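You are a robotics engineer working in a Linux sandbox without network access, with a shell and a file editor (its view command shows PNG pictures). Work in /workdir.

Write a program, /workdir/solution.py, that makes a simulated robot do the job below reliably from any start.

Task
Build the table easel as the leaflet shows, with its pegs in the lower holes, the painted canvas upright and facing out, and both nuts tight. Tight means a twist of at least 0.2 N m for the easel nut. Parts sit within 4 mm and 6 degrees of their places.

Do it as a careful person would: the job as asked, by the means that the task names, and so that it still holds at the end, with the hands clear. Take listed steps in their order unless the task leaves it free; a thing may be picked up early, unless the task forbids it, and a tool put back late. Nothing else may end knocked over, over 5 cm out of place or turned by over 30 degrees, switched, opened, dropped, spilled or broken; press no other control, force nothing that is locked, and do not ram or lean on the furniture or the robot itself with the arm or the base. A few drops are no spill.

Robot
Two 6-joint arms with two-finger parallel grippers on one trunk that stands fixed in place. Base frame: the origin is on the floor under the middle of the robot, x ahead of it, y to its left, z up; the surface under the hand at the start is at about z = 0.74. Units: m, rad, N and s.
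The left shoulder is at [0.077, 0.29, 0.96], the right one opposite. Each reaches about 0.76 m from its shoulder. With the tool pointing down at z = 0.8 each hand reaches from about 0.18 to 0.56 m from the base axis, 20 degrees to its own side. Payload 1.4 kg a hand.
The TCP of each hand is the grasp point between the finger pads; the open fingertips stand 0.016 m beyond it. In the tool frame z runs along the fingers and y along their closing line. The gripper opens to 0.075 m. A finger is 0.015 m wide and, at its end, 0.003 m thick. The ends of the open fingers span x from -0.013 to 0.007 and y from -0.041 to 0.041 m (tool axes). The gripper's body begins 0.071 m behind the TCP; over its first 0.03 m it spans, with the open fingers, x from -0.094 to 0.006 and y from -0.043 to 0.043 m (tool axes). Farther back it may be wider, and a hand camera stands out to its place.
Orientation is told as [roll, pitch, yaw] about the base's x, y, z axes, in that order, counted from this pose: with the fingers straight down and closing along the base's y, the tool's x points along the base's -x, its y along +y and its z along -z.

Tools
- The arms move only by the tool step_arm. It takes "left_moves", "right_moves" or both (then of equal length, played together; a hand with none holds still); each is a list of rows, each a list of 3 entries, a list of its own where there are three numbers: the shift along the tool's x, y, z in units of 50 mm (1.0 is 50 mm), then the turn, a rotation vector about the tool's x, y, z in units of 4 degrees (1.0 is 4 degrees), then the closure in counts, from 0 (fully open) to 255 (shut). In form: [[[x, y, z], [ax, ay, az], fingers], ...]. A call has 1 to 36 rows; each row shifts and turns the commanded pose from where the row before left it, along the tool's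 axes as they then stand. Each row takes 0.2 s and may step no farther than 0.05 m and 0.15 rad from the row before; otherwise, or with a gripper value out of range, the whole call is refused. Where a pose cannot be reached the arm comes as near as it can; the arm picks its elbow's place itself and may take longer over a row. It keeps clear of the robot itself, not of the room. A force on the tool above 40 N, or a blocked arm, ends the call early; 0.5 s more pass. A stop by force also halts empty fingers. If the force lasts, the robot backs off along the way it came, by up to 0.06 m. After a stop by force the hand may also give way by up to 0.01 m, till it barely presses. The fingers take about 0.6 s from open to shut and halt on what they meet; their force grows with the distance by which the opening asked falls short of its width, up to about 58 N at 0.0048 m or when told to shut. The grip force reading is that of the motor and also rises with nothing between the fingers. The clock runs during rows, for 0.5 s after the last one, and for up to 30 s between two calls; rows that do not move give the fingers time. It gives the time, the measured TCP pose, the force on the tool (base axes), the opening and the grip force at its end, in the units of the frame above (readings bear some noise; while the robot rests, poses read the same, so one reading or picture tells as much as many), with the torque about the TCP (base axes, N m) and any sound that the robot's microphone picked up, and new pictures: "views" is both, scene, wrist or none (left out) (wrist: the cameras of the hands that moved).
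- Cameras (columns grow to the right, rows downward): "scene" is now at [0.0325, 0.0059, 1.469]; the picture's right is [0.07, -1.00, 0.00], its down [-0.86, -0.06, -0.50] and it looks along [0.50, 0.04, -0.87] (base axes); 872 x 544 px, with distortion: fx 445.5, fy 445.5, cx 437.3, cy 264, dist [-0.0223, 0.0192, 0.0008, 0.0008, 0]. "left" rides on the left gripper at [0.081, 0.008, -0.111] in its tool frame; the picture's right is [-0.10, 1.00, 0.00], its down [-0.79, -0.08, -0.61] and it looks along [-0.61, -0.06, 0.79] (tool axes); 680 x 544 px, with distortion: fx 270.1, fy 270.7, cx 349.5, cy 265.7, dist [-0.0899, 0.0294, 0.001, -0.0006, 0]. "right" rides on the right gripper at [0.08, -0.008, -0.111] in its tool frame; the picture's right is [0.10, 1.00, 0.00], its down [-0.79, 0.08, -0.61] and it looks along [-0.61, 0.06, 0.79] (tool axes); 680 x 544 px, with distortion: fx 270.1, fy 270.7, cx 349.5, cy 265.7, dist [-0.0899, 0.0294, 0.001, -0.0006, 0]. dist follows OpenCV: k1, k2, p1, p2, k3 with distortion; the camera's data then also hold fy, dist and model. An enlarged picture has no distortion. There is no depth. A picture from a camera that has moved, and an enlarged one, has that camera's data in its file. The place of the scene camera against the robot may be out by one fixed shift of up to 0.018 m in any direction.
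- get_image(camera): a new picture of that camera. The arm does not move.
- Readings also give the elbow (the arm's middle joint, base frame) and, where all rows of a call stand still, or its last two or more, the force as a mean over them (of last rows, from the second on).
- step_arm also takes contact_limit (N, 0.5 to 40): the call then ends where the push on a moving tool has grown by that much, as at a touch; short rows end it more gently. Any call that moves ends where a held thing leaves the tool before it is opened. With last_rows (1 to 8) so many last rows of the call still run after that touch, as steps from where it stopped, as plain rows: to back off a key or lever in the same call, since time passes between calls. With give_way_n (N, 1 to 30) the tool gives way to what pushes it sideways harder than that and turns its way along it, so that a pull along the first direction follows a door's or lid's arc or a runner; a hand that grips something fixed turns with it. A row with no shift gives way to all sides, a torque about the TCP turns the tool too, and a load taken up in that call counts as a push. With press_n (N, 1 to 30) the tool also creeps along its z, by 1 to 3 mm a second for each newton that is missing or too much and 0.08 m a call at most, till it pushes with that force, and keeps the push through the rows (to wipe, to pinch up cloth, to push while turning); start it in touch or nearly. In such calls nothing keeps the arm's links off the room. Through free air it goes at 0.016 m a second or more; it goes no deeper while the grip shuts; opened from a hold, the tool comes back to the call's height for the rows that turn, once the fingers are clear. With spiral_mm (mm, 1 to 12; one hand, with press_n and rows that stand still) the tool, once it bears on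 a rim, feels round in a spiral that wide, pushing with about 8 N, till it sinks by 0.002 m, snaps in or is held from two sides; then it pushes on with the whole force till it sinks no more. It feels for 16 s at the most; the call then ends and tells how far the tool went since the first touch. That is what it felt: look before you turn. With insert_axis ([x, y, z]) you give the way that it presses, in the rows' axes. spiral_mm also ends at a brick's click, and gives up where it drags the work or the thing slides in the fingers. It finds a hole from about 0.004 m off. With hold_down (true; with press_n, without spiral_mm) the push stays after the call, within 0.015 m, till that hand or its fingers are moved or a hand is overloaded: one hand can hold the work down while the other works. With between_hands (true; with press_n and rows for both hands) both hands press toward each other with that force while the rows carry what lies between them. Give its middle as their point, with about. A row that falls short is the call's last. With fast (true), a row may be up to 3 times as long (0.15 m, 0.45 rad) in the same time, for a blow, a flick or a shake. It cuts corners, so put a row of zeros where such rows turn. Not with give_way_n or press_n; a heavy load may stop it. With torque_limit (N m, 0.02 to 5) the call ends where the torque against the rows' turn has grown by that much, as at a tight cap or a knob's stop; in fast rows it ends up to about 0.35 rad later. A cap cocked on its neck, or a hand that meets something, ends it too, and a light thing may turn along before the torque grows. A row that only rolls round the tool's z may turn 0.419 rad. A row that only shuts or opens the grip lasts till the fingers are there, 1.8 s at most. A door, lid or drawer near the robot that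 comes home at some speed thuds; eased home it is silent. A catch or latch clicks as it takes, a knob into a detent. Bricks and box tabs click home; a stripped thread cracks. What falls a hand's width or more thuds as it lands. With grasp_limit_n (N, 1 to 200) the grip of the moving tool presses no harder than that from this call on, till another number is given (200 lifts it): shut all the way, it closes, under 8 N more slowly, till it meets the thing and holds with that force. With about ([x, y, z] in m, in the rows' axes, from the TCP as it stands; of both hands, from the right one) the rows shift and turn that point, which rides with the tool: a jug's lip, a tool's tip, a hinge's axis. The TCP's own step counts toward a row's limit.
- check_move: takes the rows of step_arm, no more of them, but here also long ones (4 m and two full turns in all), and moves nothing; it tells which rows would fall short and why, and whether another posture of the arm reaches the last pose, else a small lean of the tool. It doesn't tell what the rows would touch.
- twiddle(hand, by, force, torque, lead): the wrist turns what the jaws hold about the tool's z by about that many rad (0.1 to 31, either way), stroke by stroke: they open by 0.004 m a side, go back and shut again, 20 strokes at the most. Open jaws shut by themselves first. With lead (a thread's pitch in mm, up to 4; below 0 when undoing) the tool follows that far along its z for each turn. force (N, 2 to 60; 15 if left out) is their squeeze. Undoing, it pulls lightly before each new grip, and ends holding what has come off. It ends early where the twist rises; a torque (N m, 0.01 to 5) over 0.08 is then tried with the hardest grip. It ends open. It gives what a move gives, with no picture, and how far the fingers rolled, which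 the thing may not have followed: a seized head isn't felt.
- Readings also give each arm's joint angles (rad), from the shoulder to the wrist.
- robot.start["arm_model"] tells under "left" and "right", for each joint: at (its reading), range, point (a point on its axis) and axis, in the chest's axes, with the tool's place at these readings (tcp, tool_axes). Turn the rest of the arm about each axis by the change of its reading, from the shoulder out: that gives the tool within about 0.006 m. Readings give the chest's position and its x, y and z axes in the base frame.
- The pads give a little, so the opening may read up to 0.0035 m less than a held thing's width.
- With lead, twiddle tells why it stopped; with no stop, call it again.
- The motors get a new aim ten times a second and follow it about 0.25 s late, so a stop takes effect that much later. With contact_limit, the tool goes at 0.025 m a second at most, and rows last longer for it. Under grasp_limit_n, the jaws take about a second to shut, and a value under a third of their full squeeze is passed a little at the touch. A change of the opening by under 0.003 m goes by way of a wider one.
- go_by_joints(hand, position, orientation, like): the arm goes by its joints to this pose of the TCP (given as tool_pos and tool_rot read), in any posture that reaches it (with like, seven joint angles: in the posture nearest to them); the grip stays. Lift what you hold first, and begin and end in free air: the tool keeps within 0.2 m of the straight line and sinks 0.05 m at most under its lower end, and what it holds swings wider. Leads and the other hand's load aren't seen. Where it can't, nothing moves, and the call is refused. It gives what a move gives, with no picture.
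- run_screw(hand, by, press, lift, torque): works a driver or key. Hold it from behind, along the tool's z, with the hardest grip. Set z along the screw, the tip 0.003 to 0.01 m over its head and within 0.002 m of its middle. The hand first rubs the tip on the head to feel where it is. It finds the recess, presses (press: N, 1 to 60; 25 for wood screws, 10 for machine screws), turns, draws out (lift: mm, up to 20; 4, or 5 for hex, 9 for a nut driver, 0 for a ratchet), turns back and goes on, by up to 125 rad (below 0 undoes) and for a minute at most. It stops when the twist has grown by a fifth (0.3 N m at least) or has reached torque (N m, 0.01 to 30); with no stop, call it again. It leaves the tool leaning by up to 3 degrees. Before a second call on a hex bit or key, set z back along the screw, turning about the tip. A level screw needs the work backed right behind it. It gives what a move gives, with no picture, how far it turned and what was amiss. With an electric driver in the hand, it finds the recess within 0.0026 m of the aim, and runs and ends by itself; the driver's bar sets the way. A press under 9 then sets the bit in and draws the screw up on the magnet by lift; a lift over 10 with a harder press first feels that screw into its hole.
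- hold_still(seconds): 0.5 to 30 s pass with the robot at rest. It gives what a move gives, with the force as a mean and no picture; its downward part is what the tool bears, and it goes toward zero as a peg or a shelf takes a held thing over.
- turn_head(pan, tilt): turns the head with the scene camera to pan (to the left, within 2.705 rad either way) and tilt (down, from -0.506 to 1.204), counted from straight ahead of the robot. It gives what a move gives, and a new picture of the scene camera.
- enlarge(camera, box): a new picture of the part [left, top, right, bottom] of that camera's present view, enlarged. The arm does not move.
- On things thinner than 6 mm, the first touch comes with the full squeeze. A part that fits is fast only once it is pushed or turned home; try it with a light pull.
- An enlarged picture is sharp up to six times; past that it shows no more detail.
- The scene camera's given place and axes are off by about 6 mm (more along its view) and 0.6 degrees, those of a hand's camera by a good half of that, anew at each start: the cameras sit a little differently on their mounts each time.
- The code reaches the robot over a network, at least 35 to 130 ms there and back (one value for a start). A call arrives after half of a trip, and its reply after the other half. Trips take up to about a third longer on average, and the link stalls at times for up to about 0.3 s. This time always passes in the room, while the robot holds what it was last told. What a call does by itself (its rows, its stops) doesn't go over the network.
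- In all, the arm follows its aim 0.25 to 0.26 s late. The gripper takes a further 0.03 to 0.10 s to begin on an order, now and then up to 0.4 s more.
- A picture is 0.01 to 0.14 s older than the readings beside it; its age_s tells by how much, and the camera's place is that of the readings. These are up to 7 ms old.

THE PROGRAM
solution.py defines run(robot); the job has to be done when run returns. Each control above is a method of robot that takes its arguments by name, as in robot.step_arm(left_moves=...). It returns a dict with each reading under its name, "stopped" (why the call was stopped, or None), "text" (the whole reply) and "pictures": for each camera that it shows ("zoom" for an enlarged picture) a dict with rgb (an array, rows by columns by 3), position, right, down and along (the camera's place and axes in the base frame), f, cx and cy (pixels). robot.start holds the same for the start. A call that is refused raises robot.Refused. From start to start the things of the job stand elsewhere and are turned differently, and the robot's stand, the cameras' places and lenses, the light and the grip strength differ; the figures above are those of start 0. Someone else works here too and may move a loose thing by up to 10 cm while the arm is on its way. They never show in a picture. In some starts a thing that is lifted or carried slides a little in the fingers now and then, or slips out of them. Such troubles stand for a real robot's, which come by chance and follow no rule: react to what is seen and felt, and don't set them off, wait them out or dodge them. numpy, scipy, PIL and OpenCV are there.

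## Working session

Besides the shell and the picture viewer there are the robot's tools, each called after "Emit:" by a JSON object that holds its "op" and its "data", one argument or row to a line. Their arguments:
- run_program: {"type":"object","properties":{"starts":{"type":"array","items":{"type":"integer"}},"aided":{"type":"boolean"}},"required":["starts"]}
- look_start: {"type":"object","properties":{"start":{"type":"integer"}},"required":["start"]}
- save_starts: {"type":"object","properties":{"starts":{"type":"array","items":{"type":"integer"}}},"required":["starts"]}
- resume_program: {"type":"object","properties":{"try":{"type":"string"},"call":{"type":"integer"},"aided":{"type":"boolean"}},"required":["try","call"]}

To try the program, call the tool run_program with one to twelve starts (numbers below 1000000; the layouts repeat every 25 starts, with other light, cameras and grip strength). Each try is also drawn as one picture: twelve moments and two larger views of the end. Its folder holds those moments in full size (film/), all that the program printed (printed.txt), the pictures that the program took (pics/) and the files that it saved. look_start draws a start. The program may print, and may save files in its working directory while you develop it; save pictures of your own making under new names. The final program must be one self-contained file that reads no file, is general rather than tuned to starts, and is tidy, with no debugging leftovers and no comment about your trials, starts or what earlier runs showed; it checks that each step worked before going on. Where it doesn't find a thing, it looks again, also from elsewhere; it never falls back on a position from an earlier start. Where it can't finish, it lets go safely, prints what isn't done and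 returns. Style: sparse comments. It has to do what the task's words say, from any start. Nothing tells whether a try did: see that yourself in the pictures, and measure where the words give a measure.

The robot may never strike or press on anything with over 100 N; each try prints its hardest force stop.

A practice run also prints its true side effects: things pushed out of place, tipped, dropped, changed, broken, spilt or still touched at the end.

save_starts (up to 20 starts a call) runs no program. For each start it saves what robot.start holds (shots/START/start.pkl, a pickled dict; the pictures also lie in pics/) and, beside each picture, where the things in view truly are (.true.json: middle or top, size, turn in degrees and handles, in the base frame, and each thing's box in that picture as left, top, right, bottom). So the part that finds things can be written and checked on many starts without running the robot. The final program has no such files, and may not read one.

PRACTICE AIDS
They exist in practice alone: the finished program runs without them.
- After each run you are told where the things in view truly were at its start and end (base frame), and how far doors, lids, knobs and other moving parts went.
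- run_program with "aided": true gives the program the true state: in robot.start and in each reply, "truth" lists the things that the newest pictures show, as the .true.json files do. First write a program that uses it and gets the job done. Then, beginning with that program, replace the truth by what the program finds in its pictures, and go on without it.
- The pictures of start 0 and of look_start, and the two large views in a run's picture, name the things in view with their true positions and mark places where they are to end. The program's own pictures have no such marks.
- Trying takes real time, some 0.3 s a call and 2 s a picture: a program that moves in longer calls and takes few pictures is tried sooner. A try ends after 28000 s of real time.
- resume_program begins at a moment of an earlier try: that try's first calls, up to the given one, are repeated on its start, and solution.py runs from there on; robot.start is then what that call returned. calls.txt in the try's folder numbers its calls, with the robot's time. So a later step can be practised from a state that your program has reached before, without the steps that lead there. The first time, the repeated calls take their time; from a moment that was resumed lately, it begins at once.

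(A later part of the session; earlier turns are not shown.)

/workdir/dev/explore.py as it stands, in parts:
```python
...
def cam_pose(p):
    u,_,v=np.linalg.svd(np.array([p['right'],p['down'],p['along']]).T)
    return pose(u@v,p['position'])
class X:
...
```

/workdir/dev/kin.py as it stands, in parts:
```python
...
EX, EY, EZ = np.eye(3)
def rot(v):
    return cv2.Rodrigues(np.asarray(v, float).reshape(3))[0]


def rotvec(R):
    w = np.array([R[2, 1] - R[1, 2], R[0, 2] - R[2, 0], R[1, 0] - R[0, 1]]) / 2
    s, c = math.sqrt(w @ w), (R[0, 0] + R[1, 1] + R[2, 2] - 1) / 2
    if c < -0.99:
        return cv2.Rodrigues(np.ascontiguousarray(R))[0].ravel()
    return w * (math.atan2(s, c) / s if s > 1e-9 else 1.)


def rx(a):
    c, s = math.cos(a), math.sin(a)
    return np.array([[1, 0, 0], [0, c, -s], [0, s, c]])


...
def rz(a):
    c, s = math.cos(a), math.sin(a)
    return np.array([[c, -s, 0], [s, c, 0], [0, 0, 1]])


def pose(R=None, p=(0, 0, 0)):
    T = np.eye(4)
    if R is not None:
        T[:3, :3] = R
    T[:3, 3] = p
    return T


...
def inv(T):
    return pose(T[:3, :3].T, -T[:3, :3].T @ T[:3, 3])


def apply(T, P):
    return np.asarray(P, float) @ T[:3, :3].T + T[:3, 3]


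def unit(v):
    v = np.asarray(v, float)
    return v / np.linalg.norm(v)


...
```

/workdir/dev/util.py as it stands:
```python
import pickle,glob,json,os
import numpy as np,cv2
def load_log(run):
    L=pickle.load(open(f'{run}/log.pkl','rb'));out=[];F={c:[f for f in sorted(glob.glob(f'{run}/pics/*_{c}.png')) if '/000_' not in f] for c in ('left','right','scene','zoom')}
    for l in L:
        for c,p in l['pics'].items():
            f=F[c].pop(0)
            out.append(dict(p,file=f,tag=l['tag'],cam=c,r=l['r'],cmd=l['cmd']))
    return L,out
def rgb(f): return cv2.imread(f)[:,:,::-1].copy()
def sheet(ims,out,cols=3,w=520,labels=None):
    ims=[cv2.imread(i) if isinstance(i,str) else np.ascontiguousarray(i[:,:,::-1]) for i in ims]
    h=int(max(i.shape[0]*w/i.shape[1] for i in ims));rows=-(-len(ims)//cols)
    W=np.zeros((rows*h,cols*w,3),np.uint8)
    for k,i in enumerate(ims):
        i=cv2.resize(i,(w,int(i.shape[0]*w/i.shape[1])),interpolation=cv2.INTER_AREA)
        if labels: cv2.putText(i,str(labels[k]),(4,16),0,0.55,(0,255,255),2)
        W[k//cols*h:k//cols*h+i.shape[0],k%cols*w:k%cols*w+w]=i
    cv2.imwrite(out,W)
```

View /workdir/pics/s1.png

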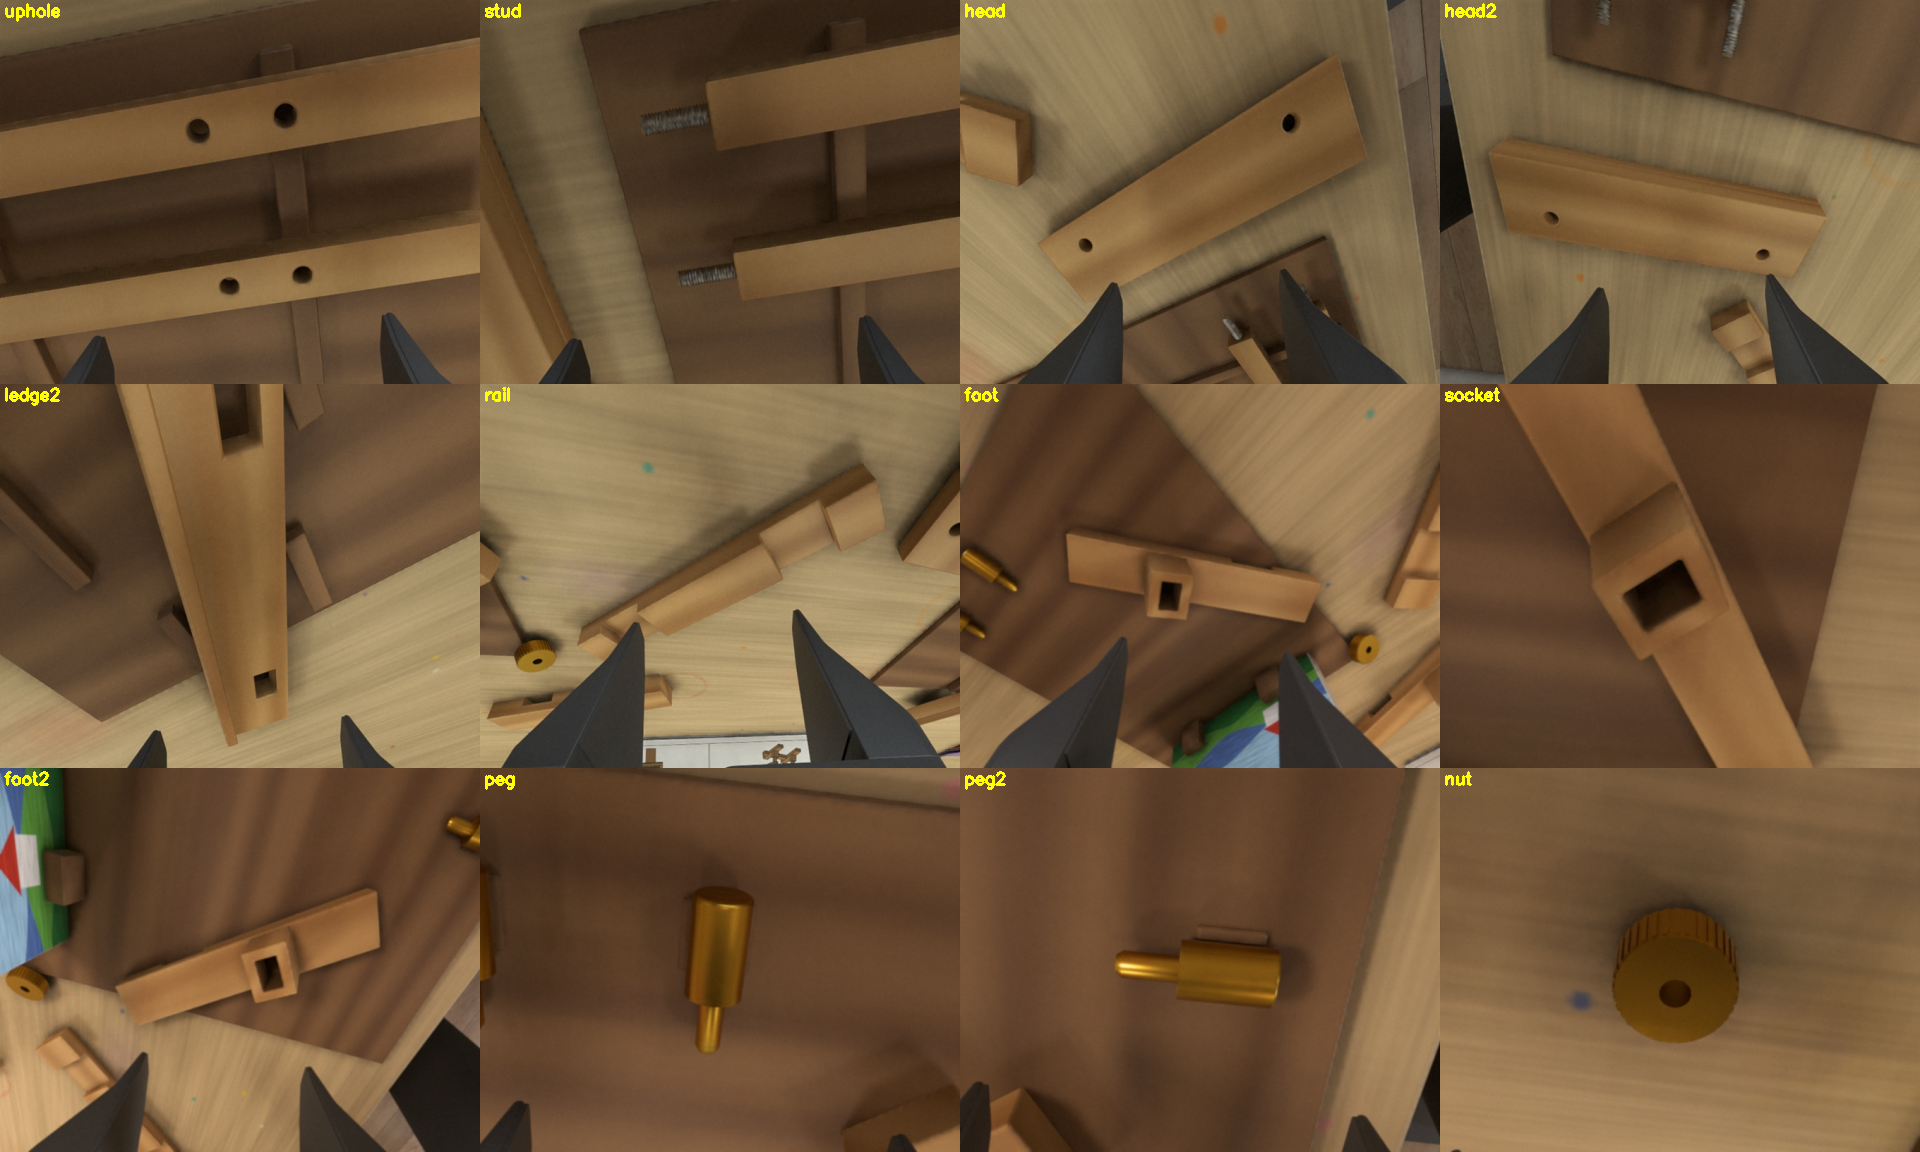

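View /workdir/pics/s2.png

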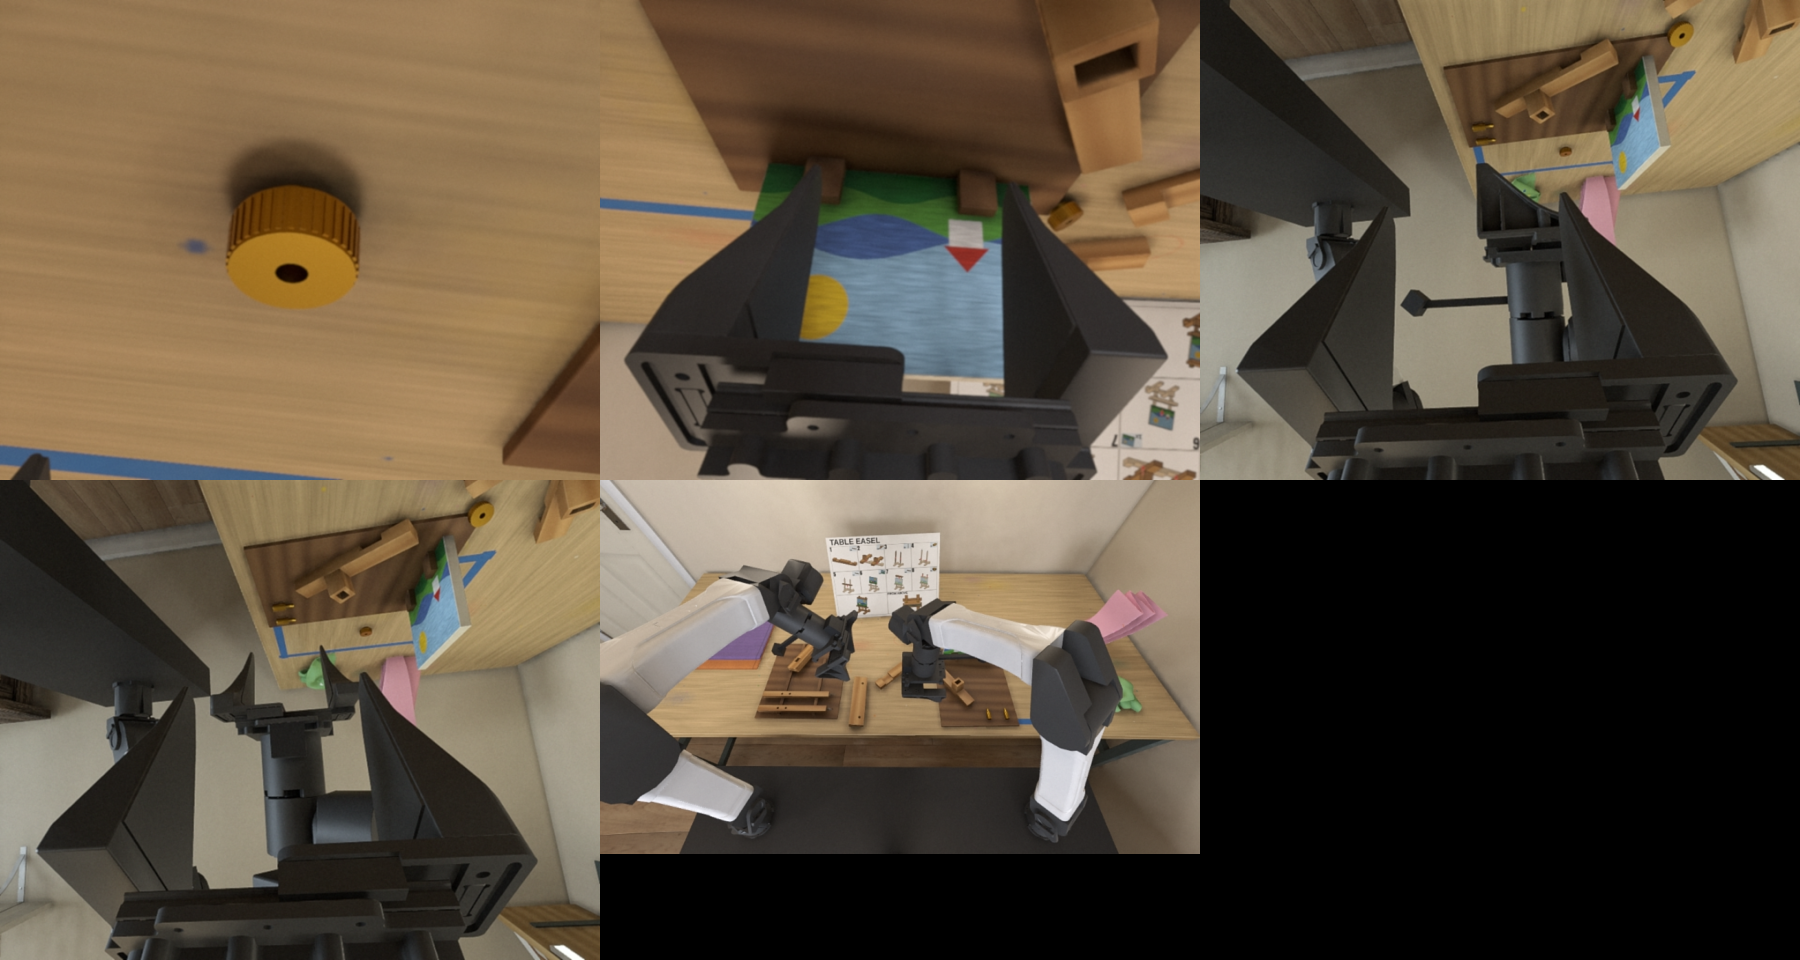

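```bash
cd /workdir; cat > dev/geom.py <<'E'
from kin import *
from scipy.spatial import ConvexHull


def hull_planes(points):
    eq = ConvexHull(points).equations
    return eq[np.unique(np.round(eq * [1, 1, 1, 100], 4), axis=0, return_index=True)[1]]


def corners(b):
    return np.array([[x, y, z] for x in b[:2] for y in b[2:4] for z in b[4:]], float)


def across(axis):
    u = unit(np.cross(axis, EX if abs(axis[0]) < 0.9 else EY))
    return u, np.cross(axis, u)


def prism(a, b, r, n=12):
    u, v = across(unit(b - a))
    t = np.arange(n) * 2 * np.pi / n
    rim = r * (np.outer(np.cos(t), u) + np.outer(np.sin(t), v))
    return np.vstack([a + rim, b + rim])


def merged_cells(full):
    full = full.copy()
    for start in np.argwhere(full):
        if not full[tuple(start)]:
            continue
        end = start + 1
        for a in range(3):
            while end[a] < full.shape[a]:
                more = end + np.eye(3, dtype=int)[a]
                if not full[tuple(map(slice, start, more))].all():
                    break
                end = more
        full[tuple(map(slice, start, end))] = False
        yield start, end


class Shape:
    """A solid given in mm: boxes less cut boxes, rods, round holes' rims and further hulls."""

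    def __init__(self, add=(), cut=(), rods=(), rims=(), hulls=(), lines=(), pitch=1.0):
        self.hulls = [np.array(h, float) / 1000 for h in hulls]
        self.rods = [(np.array(a, float) / 1000, np.array(b, float) / 1000, r / 1000) for a, b, r, *_ in rods]
        edges = [np.array(e, float) for e in lines]
        if len(add):
            boxes = np.array(list(add) + list(cut), float).reshape(-1, 3, 2)
            grid = [np.unique(boxes[:, a]) for a in range(3)]
            mid = np.stack(np.meshgrid(*[(g[1:] + g[:-1]) / 2 for g in grid], indexing='ij'), -1)[..., None, :]
            inside = ((mid > boxes[..., 0]) & (mid < boxes[..., 1])).all(-1)
            full = inside[..., :len(add)].any(-1) & ~inside[..., len(add):].any(-1)
            for lo, hi in merged_cells(full):
                self.hulls.append(corners([grid[a][i[a]] for a in range(3) for i in (lo, hi)]) / 1000)
            for a in range(3):
                b, c = [k for k in range(3) if k != a]
                F = np.pad(np.moveaxis(full, a, 0), ((0, 0), (1, 1), (1, 1))).astype(int)
                crease = (F[:, 1:, 1:] + F[:, :-1, :-1] - F[:, 1:, :-1] - F[:, :-1, 1:]) != 0
                for i, j, k in np.argwhere(crease):
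                    if i and crease[i - 1, j, k]:
                        continue
                    n = i
                    while n < len(crease) and crease[n, j, k]:
                        n += 1
                    e = np.zeros((2, 3))
                    e[:, a], e[:, b], e[:, c] = grid[a][[i, n]], grid[b][j], grid[c][k]
                    edges.append(e)
        rims = list(rims) + [(rod[end], np.subtract(rod[1], rod[0]), rod[2]) for rod in rods for end in rod[3:]]
        P, D, self.label = [np.zeros((0, 3))], [np.zeros((0, 3))], []
        for a, b in edges:
            n = int(np.linalg.norm(b - a) / pitch + 0.37)
            t = (np.arange(n) + 1.2) / (n + 1.4)
            P.append(a + np.outer(t, b - a))
            D.append(np.tile(unit(b - a), (n, 1)))
        for centre, axis, r in rims:
            u, v = across(unit(axis))
            t = np.arange(0, 2 * np.pi, 2 * np.pi / (36 if r < 8 else 72))
            P.append(centre + r * (np.outer(np.cos(t), u) + np.outer(np.sin(t), v)))
            D.append(np.outer(-np.sin(t), u) + np.outer(np.cos(t), v))
        self.label = np.repeat(np.arange(len(P)), [len(p) for p in P])
        self.P, self.D = np.vstack(P) / 1000, np.vstack(D)
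        self.hulls += [prism(a, b, r) for a, b, r in self.rods]
        planes = [hull_planes(h) for h in self.hulls]
        most = max(map(len, planes))
        self.planes = np.array([np.vstack([p, np.repeat(p[:1], most - len(p), 0)]) for p in planes])
        self.points = np.vstack(self.hulls)
        self.low, self.high = self.points.min(0), self.points.max(0)
        self.centre = (self.low + self.high) / 2
        self.radius = np.linalg.norm(self.points - self.centre, axis=1).max()

    def edges(self, eye):
        """Points, directions and edge numbers of the creases and of the outlines seen from eye."""
        P, D, L = [self.P], [self.D], [self.label]
        for k, (a, b, r) in enumerate(self.rods):
            axis = unit(b - a)
            out = eye - a - axis * ((eye - a) @ axis)
            far = np.linalg.norm(out)
            c = min(1., r / max(far, 1e-9))
            t = np.linspace(0.07, 0.93, 16)
            for s in (-1, 1):
                n = (c * out + s * math.sqrt(1 - c * c) * np.cross(axis, out)) / max(far, 1e-9)
                P.append(a + r * n + np.outer(t, b - a))
                D.append(np.tile(axis, (len(t), 1)))
                L.append(np.full(len(t), 1000 + 4 * k + s))
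        return np.vstack(P), np.vstack(D), np.concatenate(L)

    def hides(self, P, eye, grow=0.):
        """Which of the points lie behind this solid as seen from eye."""
        ray = eye - P
        far = np.linalg.norm(ray, axis=1)
        ray = ray / far[:, None]
        off = self.centre - P
        t = np.clip((off * ray).sum(1), 0, far)
        near = np.flatnonzero(np.linalg.norm(off - ray * t[:, None], axis=1) < self.radius + 2 * grow)
        hidden = np.zeros(len(P), bool)
        if len(near):
            N = self.planes[..., :3].reshape(-1, 3).T
            shape = (len(near),) + self.planes.shape[:2]
            height = (P[near] @ N).reshape(shape) + self.planes[..., 3] - grow
            rate = (ray[near] @ N).reshape(shape)
            t = -height / np.where(np.abs(rate) < 1e-9, 1e-9, rate)
            enter = np.maximum(np.where(rate < 0, t, -1).max(2), 0)
            leave = np.minimum(np.where(rate >= 0, t, 9).min(2), far[near, None])
            hidden[near] = (leave - enter > 4e-4).any(1)
        return hidden

    def distance(self, P):
        """A lower bound on each point's distance from the solid, below 0 inside."""
        height = (P @ self.planes[..., :3].reshape(-1, 3).T).reshape((len(P),) + self.planes.shape[:2])
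        return (height + self.planes[..., 3]).max(2).min(1)


def spread(mm, deg):
    """Covariance of a pose from its standard deviations along and about its own axes."""
    return np.diag(np.r_[np.broadcast_to(mm, 3) / 1000, np.radians(np.broadcast_to(deg, 3))] ** 2)


def nudge(d):
    return pose(rot(d[3:]), d[:3])


def offset(A, B):
    D = inv(A) @ B
    return np.r_[D[:3, 3], rotvec(D[:3, :3])]


class Frame:
    """A pose within a parent frame, with the solid that sits there, if any."""

    def __init__(self, T=None, parent=None, shape=None, name=''):
        self.T = np.eye(4) if T is None else T.copy()
        self.parent, self.shape, self.name = parent, shape, name

    @property
    def world(self):
        return self.T if self.parent is None else self.parent.world @ self.T

    def lineage(self):
        return [self] + ([] if self.parent is None else self.parent.lineage())

    def put(self, W):
        self.T = W.copy() if self.parent is None else inv(self.parent.world) @ W

    def attach(self, parent):
        W = self.world
        self.parent = parent
        self.put(W)
E
cat > dev/vision.py <<'E'
from geom import *


def camera_pose(picture):
    u, _, v = np.linalg.svd(np.array([picture['right'], picture['down'], picture['along']]).T)
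    return pose(u @ v, picture['position'])


TONE = np.log(np.arange(256, dtype=np.float32) + 14)
OPPONENT = np.array([[1 / 3, 1 / 3, 1 / 3], [2.2, -2.2, 0], [0.6, 0.6, -1.2]], np.float32)


class View:
    """A picture without distortion, taken from a frame, as log brightness and two colour channels."""

    def __init__(self, picture, frame):
        rgb = np.ascontiguousarray(picture['rgb'])
        self.frame, self.f = frame, float(picture['f'])
        self.c = np.array([picture['cx'], picture['cy']], float)
        self.size = np.array(rgb.shape[1::-1])
        self.valid = None
        if picture.get('dist') is not None:
            K = np.array([[self.f, 0, self.c[0]], [0, picture.get('fy', self.f), self.c[1]], [0, 0, 1]])
            new = K.copy()
            new[1, 1] = self.f
            maps = cv2.initUndistortRectifyMap(K, np.array(picture['dist'], float), None, new, tuple(self.size), cv2.CV_32FC1)
            rgb = cv2.remap(rgb, *maps, cv2.INTER_CUBIC, borderMode=cv2.BORDER_REPLICATE)
        self.rgb = rgb

    @property
    def tones(self):
        if getattr(self, '_tones', None) is None:
            t = cv2.transform(TONE[self.rgb], OPPONENT)
            t[..., 1:] = cv2.GaussianBlur(t[..., 1:], (0, 0), 0.8)
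            self._tones = t
        return self._tones

    def project(self, X):
        x = apply(inv(self.frame.world), X)
        z = np.maximum(x[..., 2:], 1e-4)
        return x[..., :2] / z * self.f + self.c, x[..., 2]

    def ray(self, u):
        u = (np.asarray(u, float) - self.c) / self.f
        return np.concatenate([u, np.ones(u.shape[:-1] + (1,))], -1) @ self.frame.world[:3, :3].T

    def on_level(self, u, z):
        eye, d = self.frame.world[:3, 3], self.ray(u)
        return eye + d * ((z - eye[2]) / d[..., 2:])

    def inside(self, u, margin=0):
        return ((u > margin) & (u < self.size - 1 - margin)).all(-1)


class Trace:
    """The visible edge points of one body in one view."""

    def __init__(self, view, body, others=(), spacing=7., window=None):
        self.view, self.body = view, body
        W, eye = body.world, view.frame.world[:3, 3]
        P, D, label = body.shape.edges(apply(inv(W), eye))
        X = apply(W, P)
        u, z = view.project(X)
        keep = (z > 0.02) & view.inside(u, 4)
        if window is not None:
            keep &= window(body, P)
        step = np.minimum(np.r_[0, np.linalg.norm(np.diff(u, axis=0), axis=1)], spacing)
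        step[1:][label[1:] != label[:-1]] = spacing / 2
        rounded = (label >= 1000) | np.r_[False, (np.diff(D, axis=0) != 0).any(1)]
        cell = np.floor(np.cumsum(step * np.where(rounded, 1.8, 1)) / spacing)
        index = np.flatnonzero(keep & np.r_[True, cell[1:] != cell[:-1]])
        for other in [body] + [o for o in others if o is not body]:
            if len(index):
                back = inv(other.world)
                grow = 0. if other is body else getattr(other, 'halo', 0.)
                index = index[~other.shape.hides(apply(back, X[index]), apply(back, eye), grow)]
        self.index, self.P, self.D, self.label = index, P[index], D[index], label[index]
        self.update()

    def __len__(self):
        return len(self.P)

    def update(self):
        W = self.body.world
        self.X = apply(W, self.P)
        self.u, self.z = self.view.project(self.X)
        t = self.view.project(self.X + self.D @ W[:3, :3].T * 1e-4)[0] - self.u
        self.t = t / np.maximum(np.linalg.norm(t, axis=1, keepdims=True), 1e-9)
        self.n = self.t[:, ::-1] * (1, -1)

    def profiles(self, reach):
        """Edge strength at whole pixels from -reach to reach across each edge point."""
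        k = np.arange(-reach - 3, reach + 4, dtype=np.float32)
        base = self.u[:, None] + self.n[:, None] * k[:, None]
        total = 0
        for along in (-2., 0., 2.):
            at = (base + along * self.t[:, None]).astype(np.float32)
            total = total + cv2.remap(self.view.tones, at, None, cv2.INTER_LINEAR, borderMode=cv2.BORDER_REPLICATE)
        slope = (total[:, 4:-2] - total[:, 2:-4]) * 0.3 + (total[:, 5:-1] - total[:, 1:-5]) * 0.2
        slope = slope / 3
        same = (self.label[1:] == self.label[:-1]) & (np.abs((self.t[1:] * self.t[:-1]).sum(1)) > 0.97)
        same &= np.linalg.norm(np.diff(self.u, axis=0), axis=1) < 16
        mean, count = slope.copy(), np.ones(len(slope), np.float32)
        share = same.astype(np.float32) * 0.5
        mean[1:] += slope[:-1] * share[:, None, None]
        mean[:-1] += slope[1:] * share[:, None, None]
        count[1:] += share
        count[:-1] += share
        return np.linalg.norm(mean, axis=2) / count[:, None]

    def seek(self, reach):
        """The strongest three edges near each point: their offsets and their weights."""
        S = self.profiles(reach + 1)
        a, b, c = S[:, :-2], S[:, 1:-1], S[:, 2:]
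        peak = np.where((b >= a) & (b > c), b, 0)
        order = np.argsort(-peak, axis=1)[:, :3]
        where = np.arange(-reach, reach + 1) + 0.5 * (a - c) / np.minimum(a - 2 * b + c, -1e-6)
        strength = np.take_along_axis(peak, order, 1)
        self.found = np.take_along_axis(where, order, 1) + (self.n * self.u).sum(1)[:, None]
        self.weight = strength ** 2 / (strength ** 2 + 0.045 ** 2) * (0.35 + 0.65 * strength / (strength[:, :1] + 1e-6))
        self.weight[strength < 0.012] = 0
        self.normal = self.n

    def misses(self, sigma):
        """Offset to the matched edge and the match's weight, for each point."""
        r = self.found - (self.normal * self.u).sum(1)[:, None]
        w = self.weight / (1 + (r / sigma) ** 2) ** 2
        best = np.argmax(w, 1)[:, None]
        return np.take_along_axis(r, best, 1)[:, 0], np.take_along_axis(w, best, 1)[:, 0]

    def gradient(self):
        """Pixels across each edge for a metre that the point moves."""
        C = self.view.frame.world
        n = self.normal
        g = np.c_[n * self.view.f, -(n * (self.u - self.view.c)).sum(1)] / self.z[:, None]
        return g @ C[:3, :3].T


class Fit:
    """Moves the loose frames till the bodies' edges lie on the edges in the views."""

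    def __init__(self, views, bodies, loose, others=(), reaches=(10, 6, 4, 3), priors=None, window=None, spacing=7.):
        self.frames = frames = list(loose)
        priors = [(priors or {}).get(f, f.T).copy() for f in frames]
        info = [np.linalg.inv(loose[f]) for f in frames]
        n = 6 * len(frames)
        others = list(dict.fromkeys(list(bodies) + list(others)))
        H = np.eye(n)
        for reach in reaches:
            traces = [t for t in (Trace(v, b, others, spacing, window) for v in views for b in bodies) if len(t) > 3]
            for t in traces:
                t.seek(reach)
            for sigma in (reach * 0.6, reach * 0.45, reach * 0.4):
                H, b = np.zeros((n, n)), np.zeros(n)
                for k, f in enumerate(frames):
                    s = slice(6 * k, 6 * k + 6)
                    H[s, s] = info[k]
                    b[s] = -info[k] @ offset(priors[k], f.T)
                for t in traces:
                    r, w = t.misses(sigma)
                    J = self.rows(t)
                    w = w / (sigma * 0.7) ** 2 / max(1., len(t) / 60.) ** 0.5
                    H += J.T @ (J * w[:, None])
                    b += J.T @ (w * r)
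                for k, d in enumerate(np.linalg.solve(H, b).reshape(-1, 6)):
                    frames[k].T = frames[k].T @ nudge(d)
                for t in traces:
                    t.update()
        self.traces, self.H = traces, H
        self.cost = sum(offset(p, f.T) @ i @ offset(p, f.T) for p, f, i in zip(priors, frames, info))
        self.support, self.count = {b: 0. for b in bodies}, {b: 0 for b in bodies}
        for t in traces:
            r, w = t.misses(1.8)
            self.support[t.body] += np.minimum(w * 2.2, 1).sum()
            self.count[t.body] += len(t)
        self.total = sum(self.support.values())
        self.quality = self.total / max(1, sum(self.count.values()))

    def rows(self, t):
        g = t.gradient()
        J = np.zeros((len(t), 6 * len(self.frames)))
        own, eye = t.body.lineage(), t.view.frame.lineage()
        for k, f in enumerate(self.frames):
            sign = (f in own) - (f in eye)
            if sign:
                W = f.world
                J[:, 6 * k:6 * k + 6] = sign * np.c_[g @ W[:3, :3], np.cross(t.X - W[:3, 3], g) @ W[:3, :3]]
        return J

    def share(self, body):
        return self.support[body] / max(8, self.count[body])


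def edge_maps(tones, blur, turns=8):
    """Saturated edge strength for each direction of the normal, widened by blur."""
    gx = cv2.Sobel(tones, cv2.CV_32F, 1, 0, scale=0.125)
    gy = cv2.Sobel(tones, cv2.CV_32F, 0, 1, scale=0.125)
    xx, xy, yy = (gx * gx).sum(2), (gx * gy).sum(2), (gy * gy).sum(2)
    maps = []
    for a in np.arange(turns) * np.pi / turns:
        c, s = np.float32(math.cos(a)), np.float32(math.sin(a))
        along = c * c * xx + 2 * c * s * xy + s * s * yy
        e = np.maximum(along - 2.5 * (xx + yy - along), 0)
        e = e / (e + 0.05 ** 2)
        maps.append(cv2.GaussianBlur(cv2.dilate(e, np.ones((blur, blur), np.uint8)), (0, 0), blur / 3))
    return np.array(maps)


def slide(view, bodies, others, reach, turns=(0.,), keep=3, scales=(1.,)):
    """Likely shifts (pixels), turns and scales of the bodies' edges within the picture."""
    traces = [t for t in (Trace(view, b, others, 9.) for b in bodies) if len(t)]
    if sum(map(len, traces)) < 8:
        return []
    u, n = np.vstack([t.u for t in traces]), np.vstack([t.n for t in traces])
    pick = np.unique(np.linspace(0, len(u) - 1, 260).astype(int))
    u, n = u[pick], n[pick]
    k = 2 if reach < 45 else 3 if reach < 90 else 4
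    small = cv2.resize(view.tones[:view.size[1] // k * k, :view.size[0] // k * k], None, fx=1 / k, fy=1 / k, interpolation=cv2.INTER_AREA)
    R = int(reach / k) + 1
    maps = edge_maps(small, 3)
    maps -= cv2.blur(maps.transpose(1, 2, 0), (21, 21)).transpose(2, 0, 1) * 0.7
    maps = np.pad(maps, ((0, 0), (R, R), (R, R)))
    middle, found = u.mean(0), []
    for turn in turns:
        M = rz(turn)[:2, :2]
        bins = np.round((np.arctan2(n[:, 1], n[:, 0]) + turn) / np.pi * 8).astype(int) % 8
        for scale in scales:
            at = np.round(((u - middle) @ M.T * scale + middle + 0.5) / k - 0.5).astype(int)
            score = np.zeros((2 * R + 1, 2 * R + 1), np.float32)
            for (x, y), j in zip(at, bins):
                if 0 <= x < small.shape[1] and 0 <= y < small.shape[0]:
                    score += maps[j, y:y + 2 * R + 1, x:x + 2 * R + 1]
            peaks = np.argwhere(score == cv2.dilate(score, np.ones((5, 5), np.uint8)))
            peaks = peaks[np.argsort(-score[tuple(peaks.T)])[:keep]]
            found += [(score[y, x] / len(u), np.array([x - R, y - R]) * k, turn, scale) for y, x in peaks]
    best = []
    for s, d, turn, scale in sorted(found, key=lambda c: -c[0]):
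        if len(best) < keep and all(np.linalg.norm(d - o[1]) > 5 * k or abs(turn - o[2]) > 0.12 for o in best):
            best.append((s, d, turn, scale))
    return [(traces, ((np.vstack([t.u for t in traces]) - middle) @ rz(turn)[:2, :2].T * scale + middle + d))
            for s, d, turn, scale in best]


def carry(traces, target, loose, priors):
    """Moves the loose frames so that the traces' points come near the target pixels."""
    holder = Fit.__new__(Fit)
    holder.frames = frames = list(loose)
    for _ in range(4):
        H, b = np.zeros((6 * len(frames),) * 2), np.zeros(6 * len(frames))
        for k, f in enumerate(frames):
            s = slice(6 * k, 6 * k + 6)
            H[s, s] = np.linalg.inv(loose[f])
            b[s] = -H[s, s] @ offset(priors[f], f.T)
        at = 0
        for t in traces:
            t.update()
            for axis in (0, 1):
                t.normal = np.tile(np.eye(2)[axis], (len(t), 1))
                J = holder.rows(t)
                H += J.T @ J * 2 / len(target)
                b += J.T @ (target[at:at + len(t), axis] - t.u[:, axis]) * 2 / len(target)
            at += len(t)
        for f, d in zip(frames, np.linalg.solve(H, b).reshape(-1, 6)):
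            f.T = f.T @ nudge(d)


def search(view, bodies, loose, others=(), reach=40, turn=0., keep=3, scales=(1.,), reaches=(12, 8, 5, 3, 3), views=None):
    """Like Fit, but from afar: tries the likeliest shifts and turns and keeps the best."""
    priors = {f: f.T.copy() for f in loose}
    others = list(bodies) + list(others)
    turns = np.linspace(-turn, turn, 1 + 2 * int(math.ceil(turn / 0.04)))
    best = None
    for traces, target in slide(view, bodies, others, reach, turns, keep, scales) or [(None, None)]:
        for f in loose:
            f.T = priors[f].copy()
        if traces:
            carry(traces, target, loose, priors)
        fit = Fit(views or [view], bodies, loose, others, reaches, priors)
        fit.merit = fit.total * (0.5 + fit.quality) - 0.5 * fit.cost
        if best is None or fit.merit > best[0].merit:
            best = fit, {f: f.T for f in loose}
    for f in loose:
        f.T = best[1][f]
    for t in best[0].traces:
        t.update()
    return best[0]
E
cat >> dev/util.py <<'E'
def overlay(view,traces,crop=None,zoom=1):
    im=cv2.resize(view.rgb,None,fx=zoom,fy=zoom,interpolation=cv2.INTER_CUBIC) if zoom!=1 else view.rgb.copy()
    U=[]
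    for t in traces:
        if t.view is not view or not len(t): continue
        t.update();w=t.misses(1.8)[1] if hasattr(t,'found') else np.zeros(len(t));U.append(t.u)
        for u,k in zip(t.u,w): cv2.circle(im,tuple(int(v) for v in ((u+.5)*zoom-.5)*8),9,(0,255,0) if k>0.25 else (255,0,255),-1,cv2.LINE_AA,3)
    if crop and U:
        U=np.vstack(U)*zoom;a=np.maximum(U.min(0)-crop,0).astype(int);b=(U.max(0)+crop).astype(int)
        s=np.array([im.shape[1],im.shape[0]]);c=(a+b)//2;k=min(1,max((b-a)/s));h=(s*k/2).astype(int);c=np.clip(c,h,s-h)
        im=im[c[1]-h[1]:c[1]+h[1],c[0]-h[0]:c[0]+h[0]]
    return im
E
cat > dev/dims.py <<'E'
from vision import *
from util import *
np.set_printoptions(precision=2,suppress=True,linewidth=170)
def rail(L=100,W=15,H=18,a=49,b=81,d=9): return Shape([(-L,L,-W,W,0,H)],[(-b,-a,-W,W,d,H),(a,b,-W,W,d,H)])
def foot(W=16,y0=-70,y1=105,H=18,sx=15,sy=13,T=52,hx=9.5,hy=6.5,n0=35,n1=66,d=9): return Shape([(-W,W,y0,y1,0,H),(-sx,sx,-sy,sy,H,T)],[(-hx,hx,-hy,hy,H+1,T),(-W,W,n0,n1,0,d)])
def upright(W=9,D=6,H=211,T=233,r=3,h0=62,h1=86,rh=3.2): return Shape([(-W,W,-D,D,0,H)],rods=[((0,0,H),(0,0,T),r,1)],rims=[((0,-D,h),EY,rh) for h in (h0,h1)])
def ledge(L=100,y0=-34,y1=12,H=14,T=21,lip=-27,a=55,b=75,hy=7): return Shape([(-L,L,y0,y1,0,H),(-L,L,y0,lip,H,T)],[(-b,-a,-hy,hy,0,H),(a,b,-hy,hy,0,H)])
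def head(L=85,y0=-31,y1=13,H=13,B=-8,lip=-25,s=65,r=3.5): return Shape([(-L,L,y0,y1,0,H),(-L,L,y0,lip,B,0)],rims=[((x,0,H),EZ,r) for x in (-s,s)])
def peg(r=6.5,B=-22,p=3,L=12): return Shape(rods=[((0,B,0),(0,0,0),r,0,1),((0,0,0),(0,L,0),p)])
def nut(r=13,z=4,H=14,h=3): return Shape(rods=[((0,0,z),(0,0,H),r,0,1)],rims=[((0,0,H),EZ,h)])
def canvas(L=90,D=7,H=129): return Shape([(-L,L,-D,D,0,H)])
def load(run,num):
    f=f'{run}/pics/{num:03d}_zoom';p=json.load(open(f+'.json'));p['rgb']=rgb(f+'.png')
    return View(p,Frame(camera_pose(p)))
import inspect
def measure(make,jobs,free,ims,reaches=(9,6,4,3,3,2),**init):
    par={k:float(v.default) for k,v in inspect.signature(make).parameters.items()};par.update(init)
    bodies=[]
    for v,T,reach in jobs:
        b=Frame(T,shape=make(**par));bodies.append(b)
        search(v,[b],{b:spread(30,12)},reach=reach,turn=0.12,keep=5,scales=(.94,1,1.06),reaches=(16,12,8,5))
    for reach in reaches:
        S=make(**par);dS=[make(**{**par,k:par[k]+1e-3}) for k in free];n=len(free)
        Hs=np.eye(n)*0.05;bs=np.zeros(n);fits=[]
        for (v,_,_),b in zip(jobs,bodies):
            b.shape=S;F=Fit([v],[b],{b:spread(30,12)},reaches=(reach,),spacing=4);fits.append(F)
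            t=F.traces[0];r,w=t.misses(reach*.45);eye=apply(inv(b.world),v.frame.world[:3,3]);g=t.gradient()@b.world[:3,:3]
            Jp=np.array([((d.edges(eye)[0][t.index]-t.P)*g).sum(1)/1e-3 for d in dS]).T;J=F.rows(t)
            A=np.linalg.solve(J.T@(J*w[:,None])+np.eye(6),J.T*w);Jp=Jp-J@(A@Jp);r=r-J@(A@r)
            Hs+=Jp.T@(Jp*w[:,None]);bs+=Jp.T@(w*r)
        for k,d in zip(free,np.linalg.solve(Hs,bs)): par[k]+=d
    print(make.__name__,' '.join(f'{k}={par[k]:.2f}({s:.2f})' for k,s in zip(free,np.sqrt(np.diag(np.linalg.inv(Hs))))),np.array([F.quality for F in fits]))
    ims+=[overlay(F.traces[0].view,F.traces,25) for F in fits]
    return par,bodies
def at(make,c,yaw,R=np.eye(3)):
    R=rz(math.radians(yaw))@R;return pose(R,np.array(c)-R@make().centre)
if __name__=='__main__':
    V=lambda n:load('runs/006_start1',n);ims=[]
    T=at(rail,(0.513,0.002,0.749),133);measure(rail,[(V(4),T,100),(V(48),T,70)],'W H a b d'.split(),ims)
    T=at(foot,(0.448,-0.174,0.772),-55);T1=at(foot,(0.68,-0.095,0.766),-158)
    measure(foot,[(V(5),T,100),(V(6),T1,100),(V(58),T,70),(V(70),T,70)],'W y0 H sx sy T hx hy n0 n1 d'.split(),ims)
    T=at(head,(0.39,0.135,0.747),-179,rx(-.19));measure(head,[(V(11),T,100),(V(33),T,70),(V(39),T,70)],'y0 y1 H B lip s r'.split(),ims)
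    T=at(ledge,(0.588,0.329,0.764),-23);measure(ledge,[(V(9),T,100),(V(45),T,70)],'y0 y1 H T lip a b hy'.split(),ims)
    T=at(upright,(0.355,0.325,0.76),0,rx(math.pi/2)@rz(math.pi));measure(upright,[(V(7),T,60)],'W H r h0 h1 rh'.split(),ims)
    sheet(ims,'pics/s1.png',4,480)
E
cd dev; time (cd ..; python3 dev/dims.py)
```

```text
rail W=15.49(0.12) H=16.82(0.28) a=47.92(0.20) b=79.78(0.25) d=8.07(0.18) [0.77 0.81]
foot W=15.81(0.00) y0=-69.00(0.17) H=17.12(0.16) sx=14.63(0.06) sy=12.17(0.07) T=49.82(0.40) hx=8.97(0.09) hy=5.95(0.05) n0=35.48(0.62) n1=64.37(0.36) d=9.00(0.19) [0.84 0.83 0.9  0.91]
head y0=-30.46(0.27) y1=13.34(0.25) H=7.85(0.66) B=-12.33(0.73) lip=-24.95(4.47) s=64.89(0.25) r=3.00(0.22) [0.7  0.84 0.92]
ledge y0=-34.51(0.19) y1=11.92(0.14) H=14.13(0.26) T=18.15(0.22) lip=-27.02(0.17) a=54.74(0.23) b=74.91(0.37) hy=7.20(0.13) [0.76 0.82]
upright W=8.99(0.07) H=212.34(0.24) r=2.57(0.11) h0=62.09(0.32) h1=86.97(0.37) rh=3.13(0.07) [0.97]
real	0m3.685s
user	0m3.358s
sys	0m0.186s
```

View /workdir/pics/s1.png

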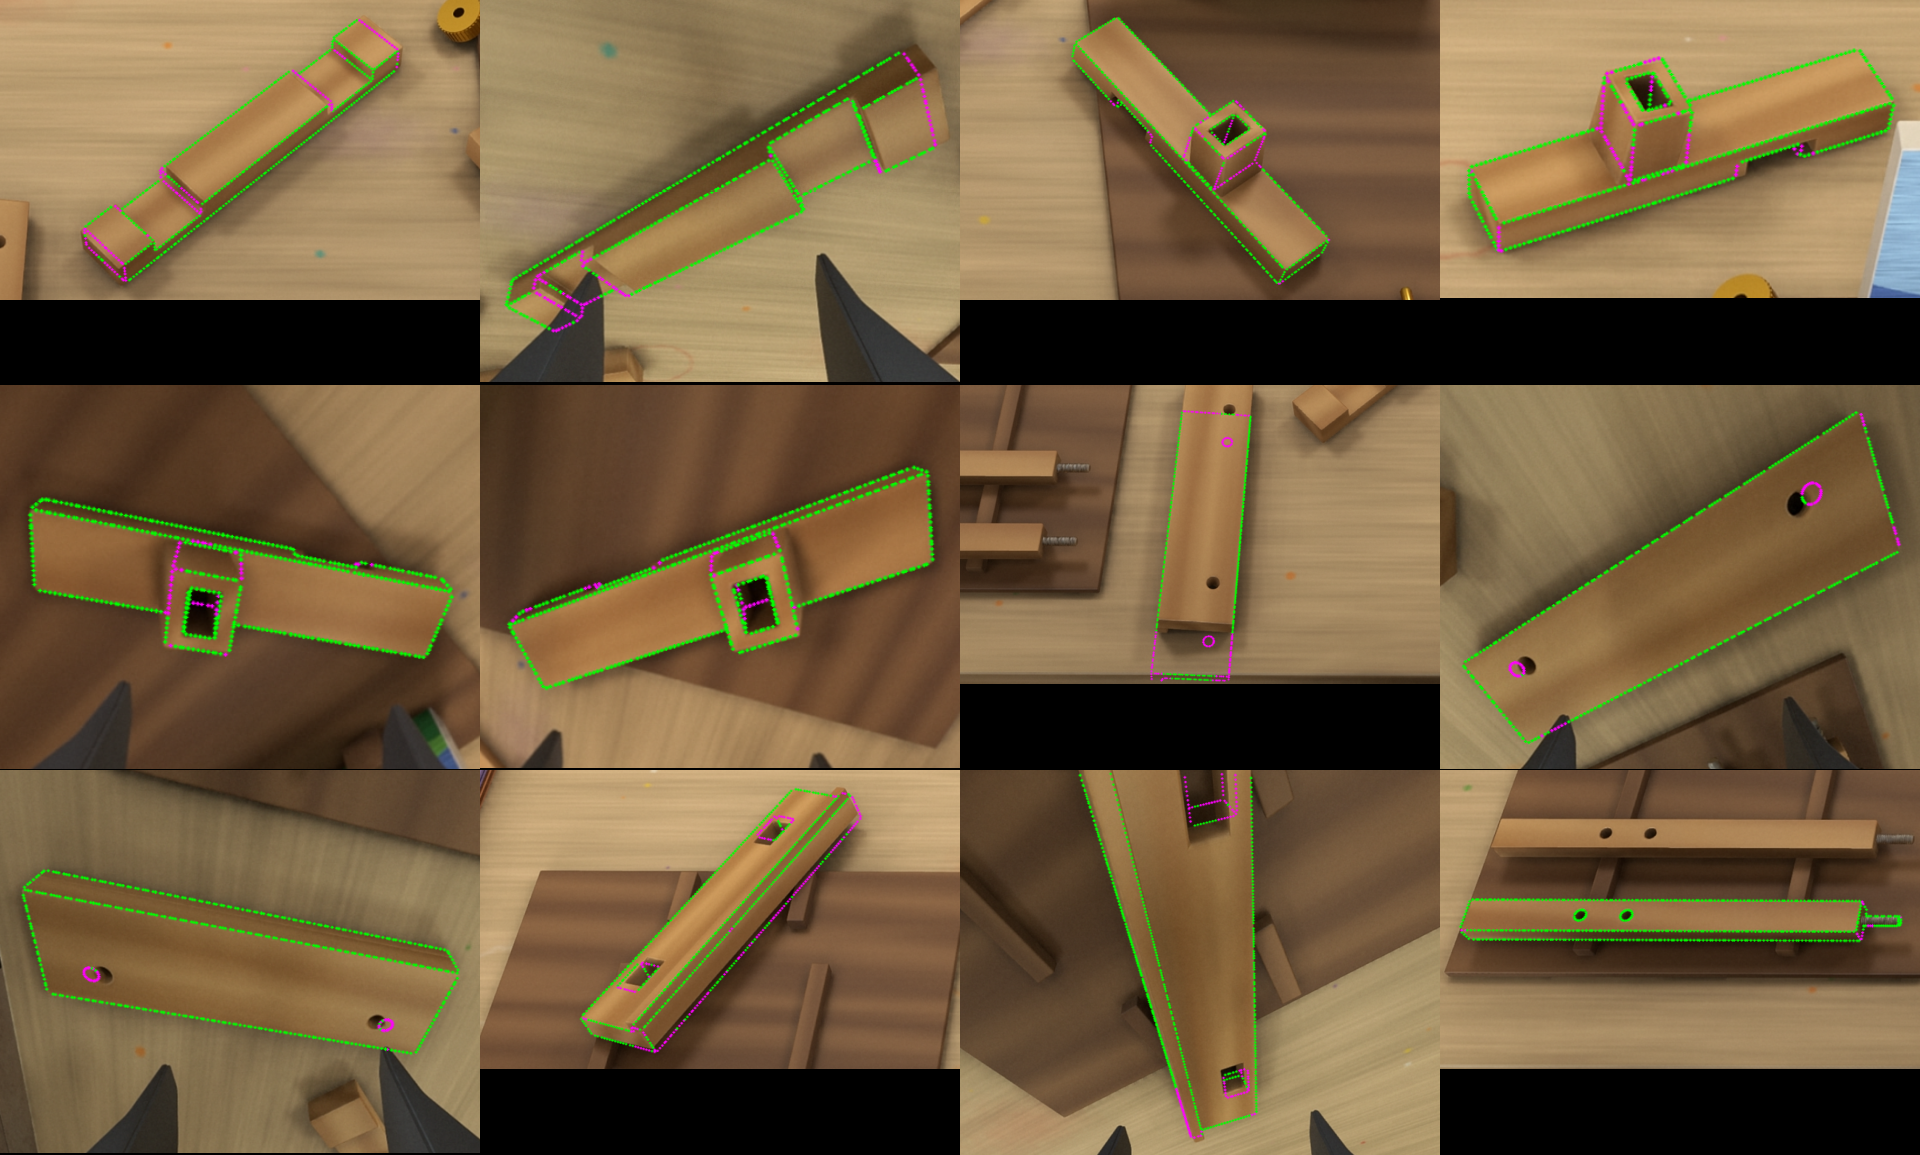

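```bash
cd /workdir; python3 - <<'E'
s=open('dev/dims.py').read()
s=s.replace("a=49,b=81","a=43.5,b=76.5").replace("y0=-70,y1=105,H=18","y0=-70,H=18").replace("(-W,W,y0,y1,0,H),(-sx","(-W,W,y0,y0+175,0,H),(-sx").replace("a=55,b=75","a=50,b=70").replace("s=65","s=60").replace("y0=-34,y1=12,H=14,T=21,lip=-27","y0=-33,y1=13,H=14,T=21,lip=-27").replace("H=211","H=213")
s=s.replace("(V(11),T,100)","(V(11),T,30)")
s=s.replace("    sheet(ims","""    T=at(upright,(0.355,0.325,0.76),0,rx(math.pi/2)@rz(math.pi))
    measure(peg,[(V(76),pose(rz(-1.55),(0.348,-0.276,0.752)),90),(V(82),pose(rz(-1.55),(0.348,-0.276,0.752)),90)],'B p L'.split(),ims)
    T=at(nut,(0.511,-0.437,0.747),0);measure(nut,[(V(88),T,100),(V(94),T,100)],'z h'.split(),ims)
    sheet(ims""")
open('dev/dims.py','w').write(s)
E
python3 dev/dims.py
```

```text
rail W=14.94(0.05) H=17.31(0.16) a=43.47(0.07) b=76.90(0.09) d=8.35(0.12) [0.98 0.92]
foot W=15.91(0.03) y0=-69.39(0.16) H=17.23(0.16) sx=14.72(0.07) sy=12.26(0.07) T=50.13(0.39) hx=9.02(0.09) hy=5.98(0.05) n0=35.60(0.53) n1=64.52(0.39) d=9.07(0.18) [0.84 0.82 0.9  0.91]
head y0=-29.93(0.09) y1=14.07(0.07) H=6.57(0.54) B=-13.33(0.59) lip=-24.21(0.50) s=60.38(0.07) r=3.62(0.05) [0.88 0.95 1.  ]
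ledge y0=-34.04(0.19) y1=12.72(0.16) H=13.11(0.32) T=18.90(0.25) lip=-27.26(0.17) a=50.45(0.18) b=70.46(0.19) hy=5.97(0.12) [0.82 0.79]
upright W=8.99(0.08) H=212.36(0.25) r=2.57(0.11) h0=62.10(0.32) h1=86.99(0.37) rh=3.13(0.07) [0.97]
peg B=-22.48(0.13) p=2.96(0.03) L=14.02(1.90) [0.95 0.95]
nut z=4.05(0.07) h=3.32(0.03) [0.91 0.93]
```

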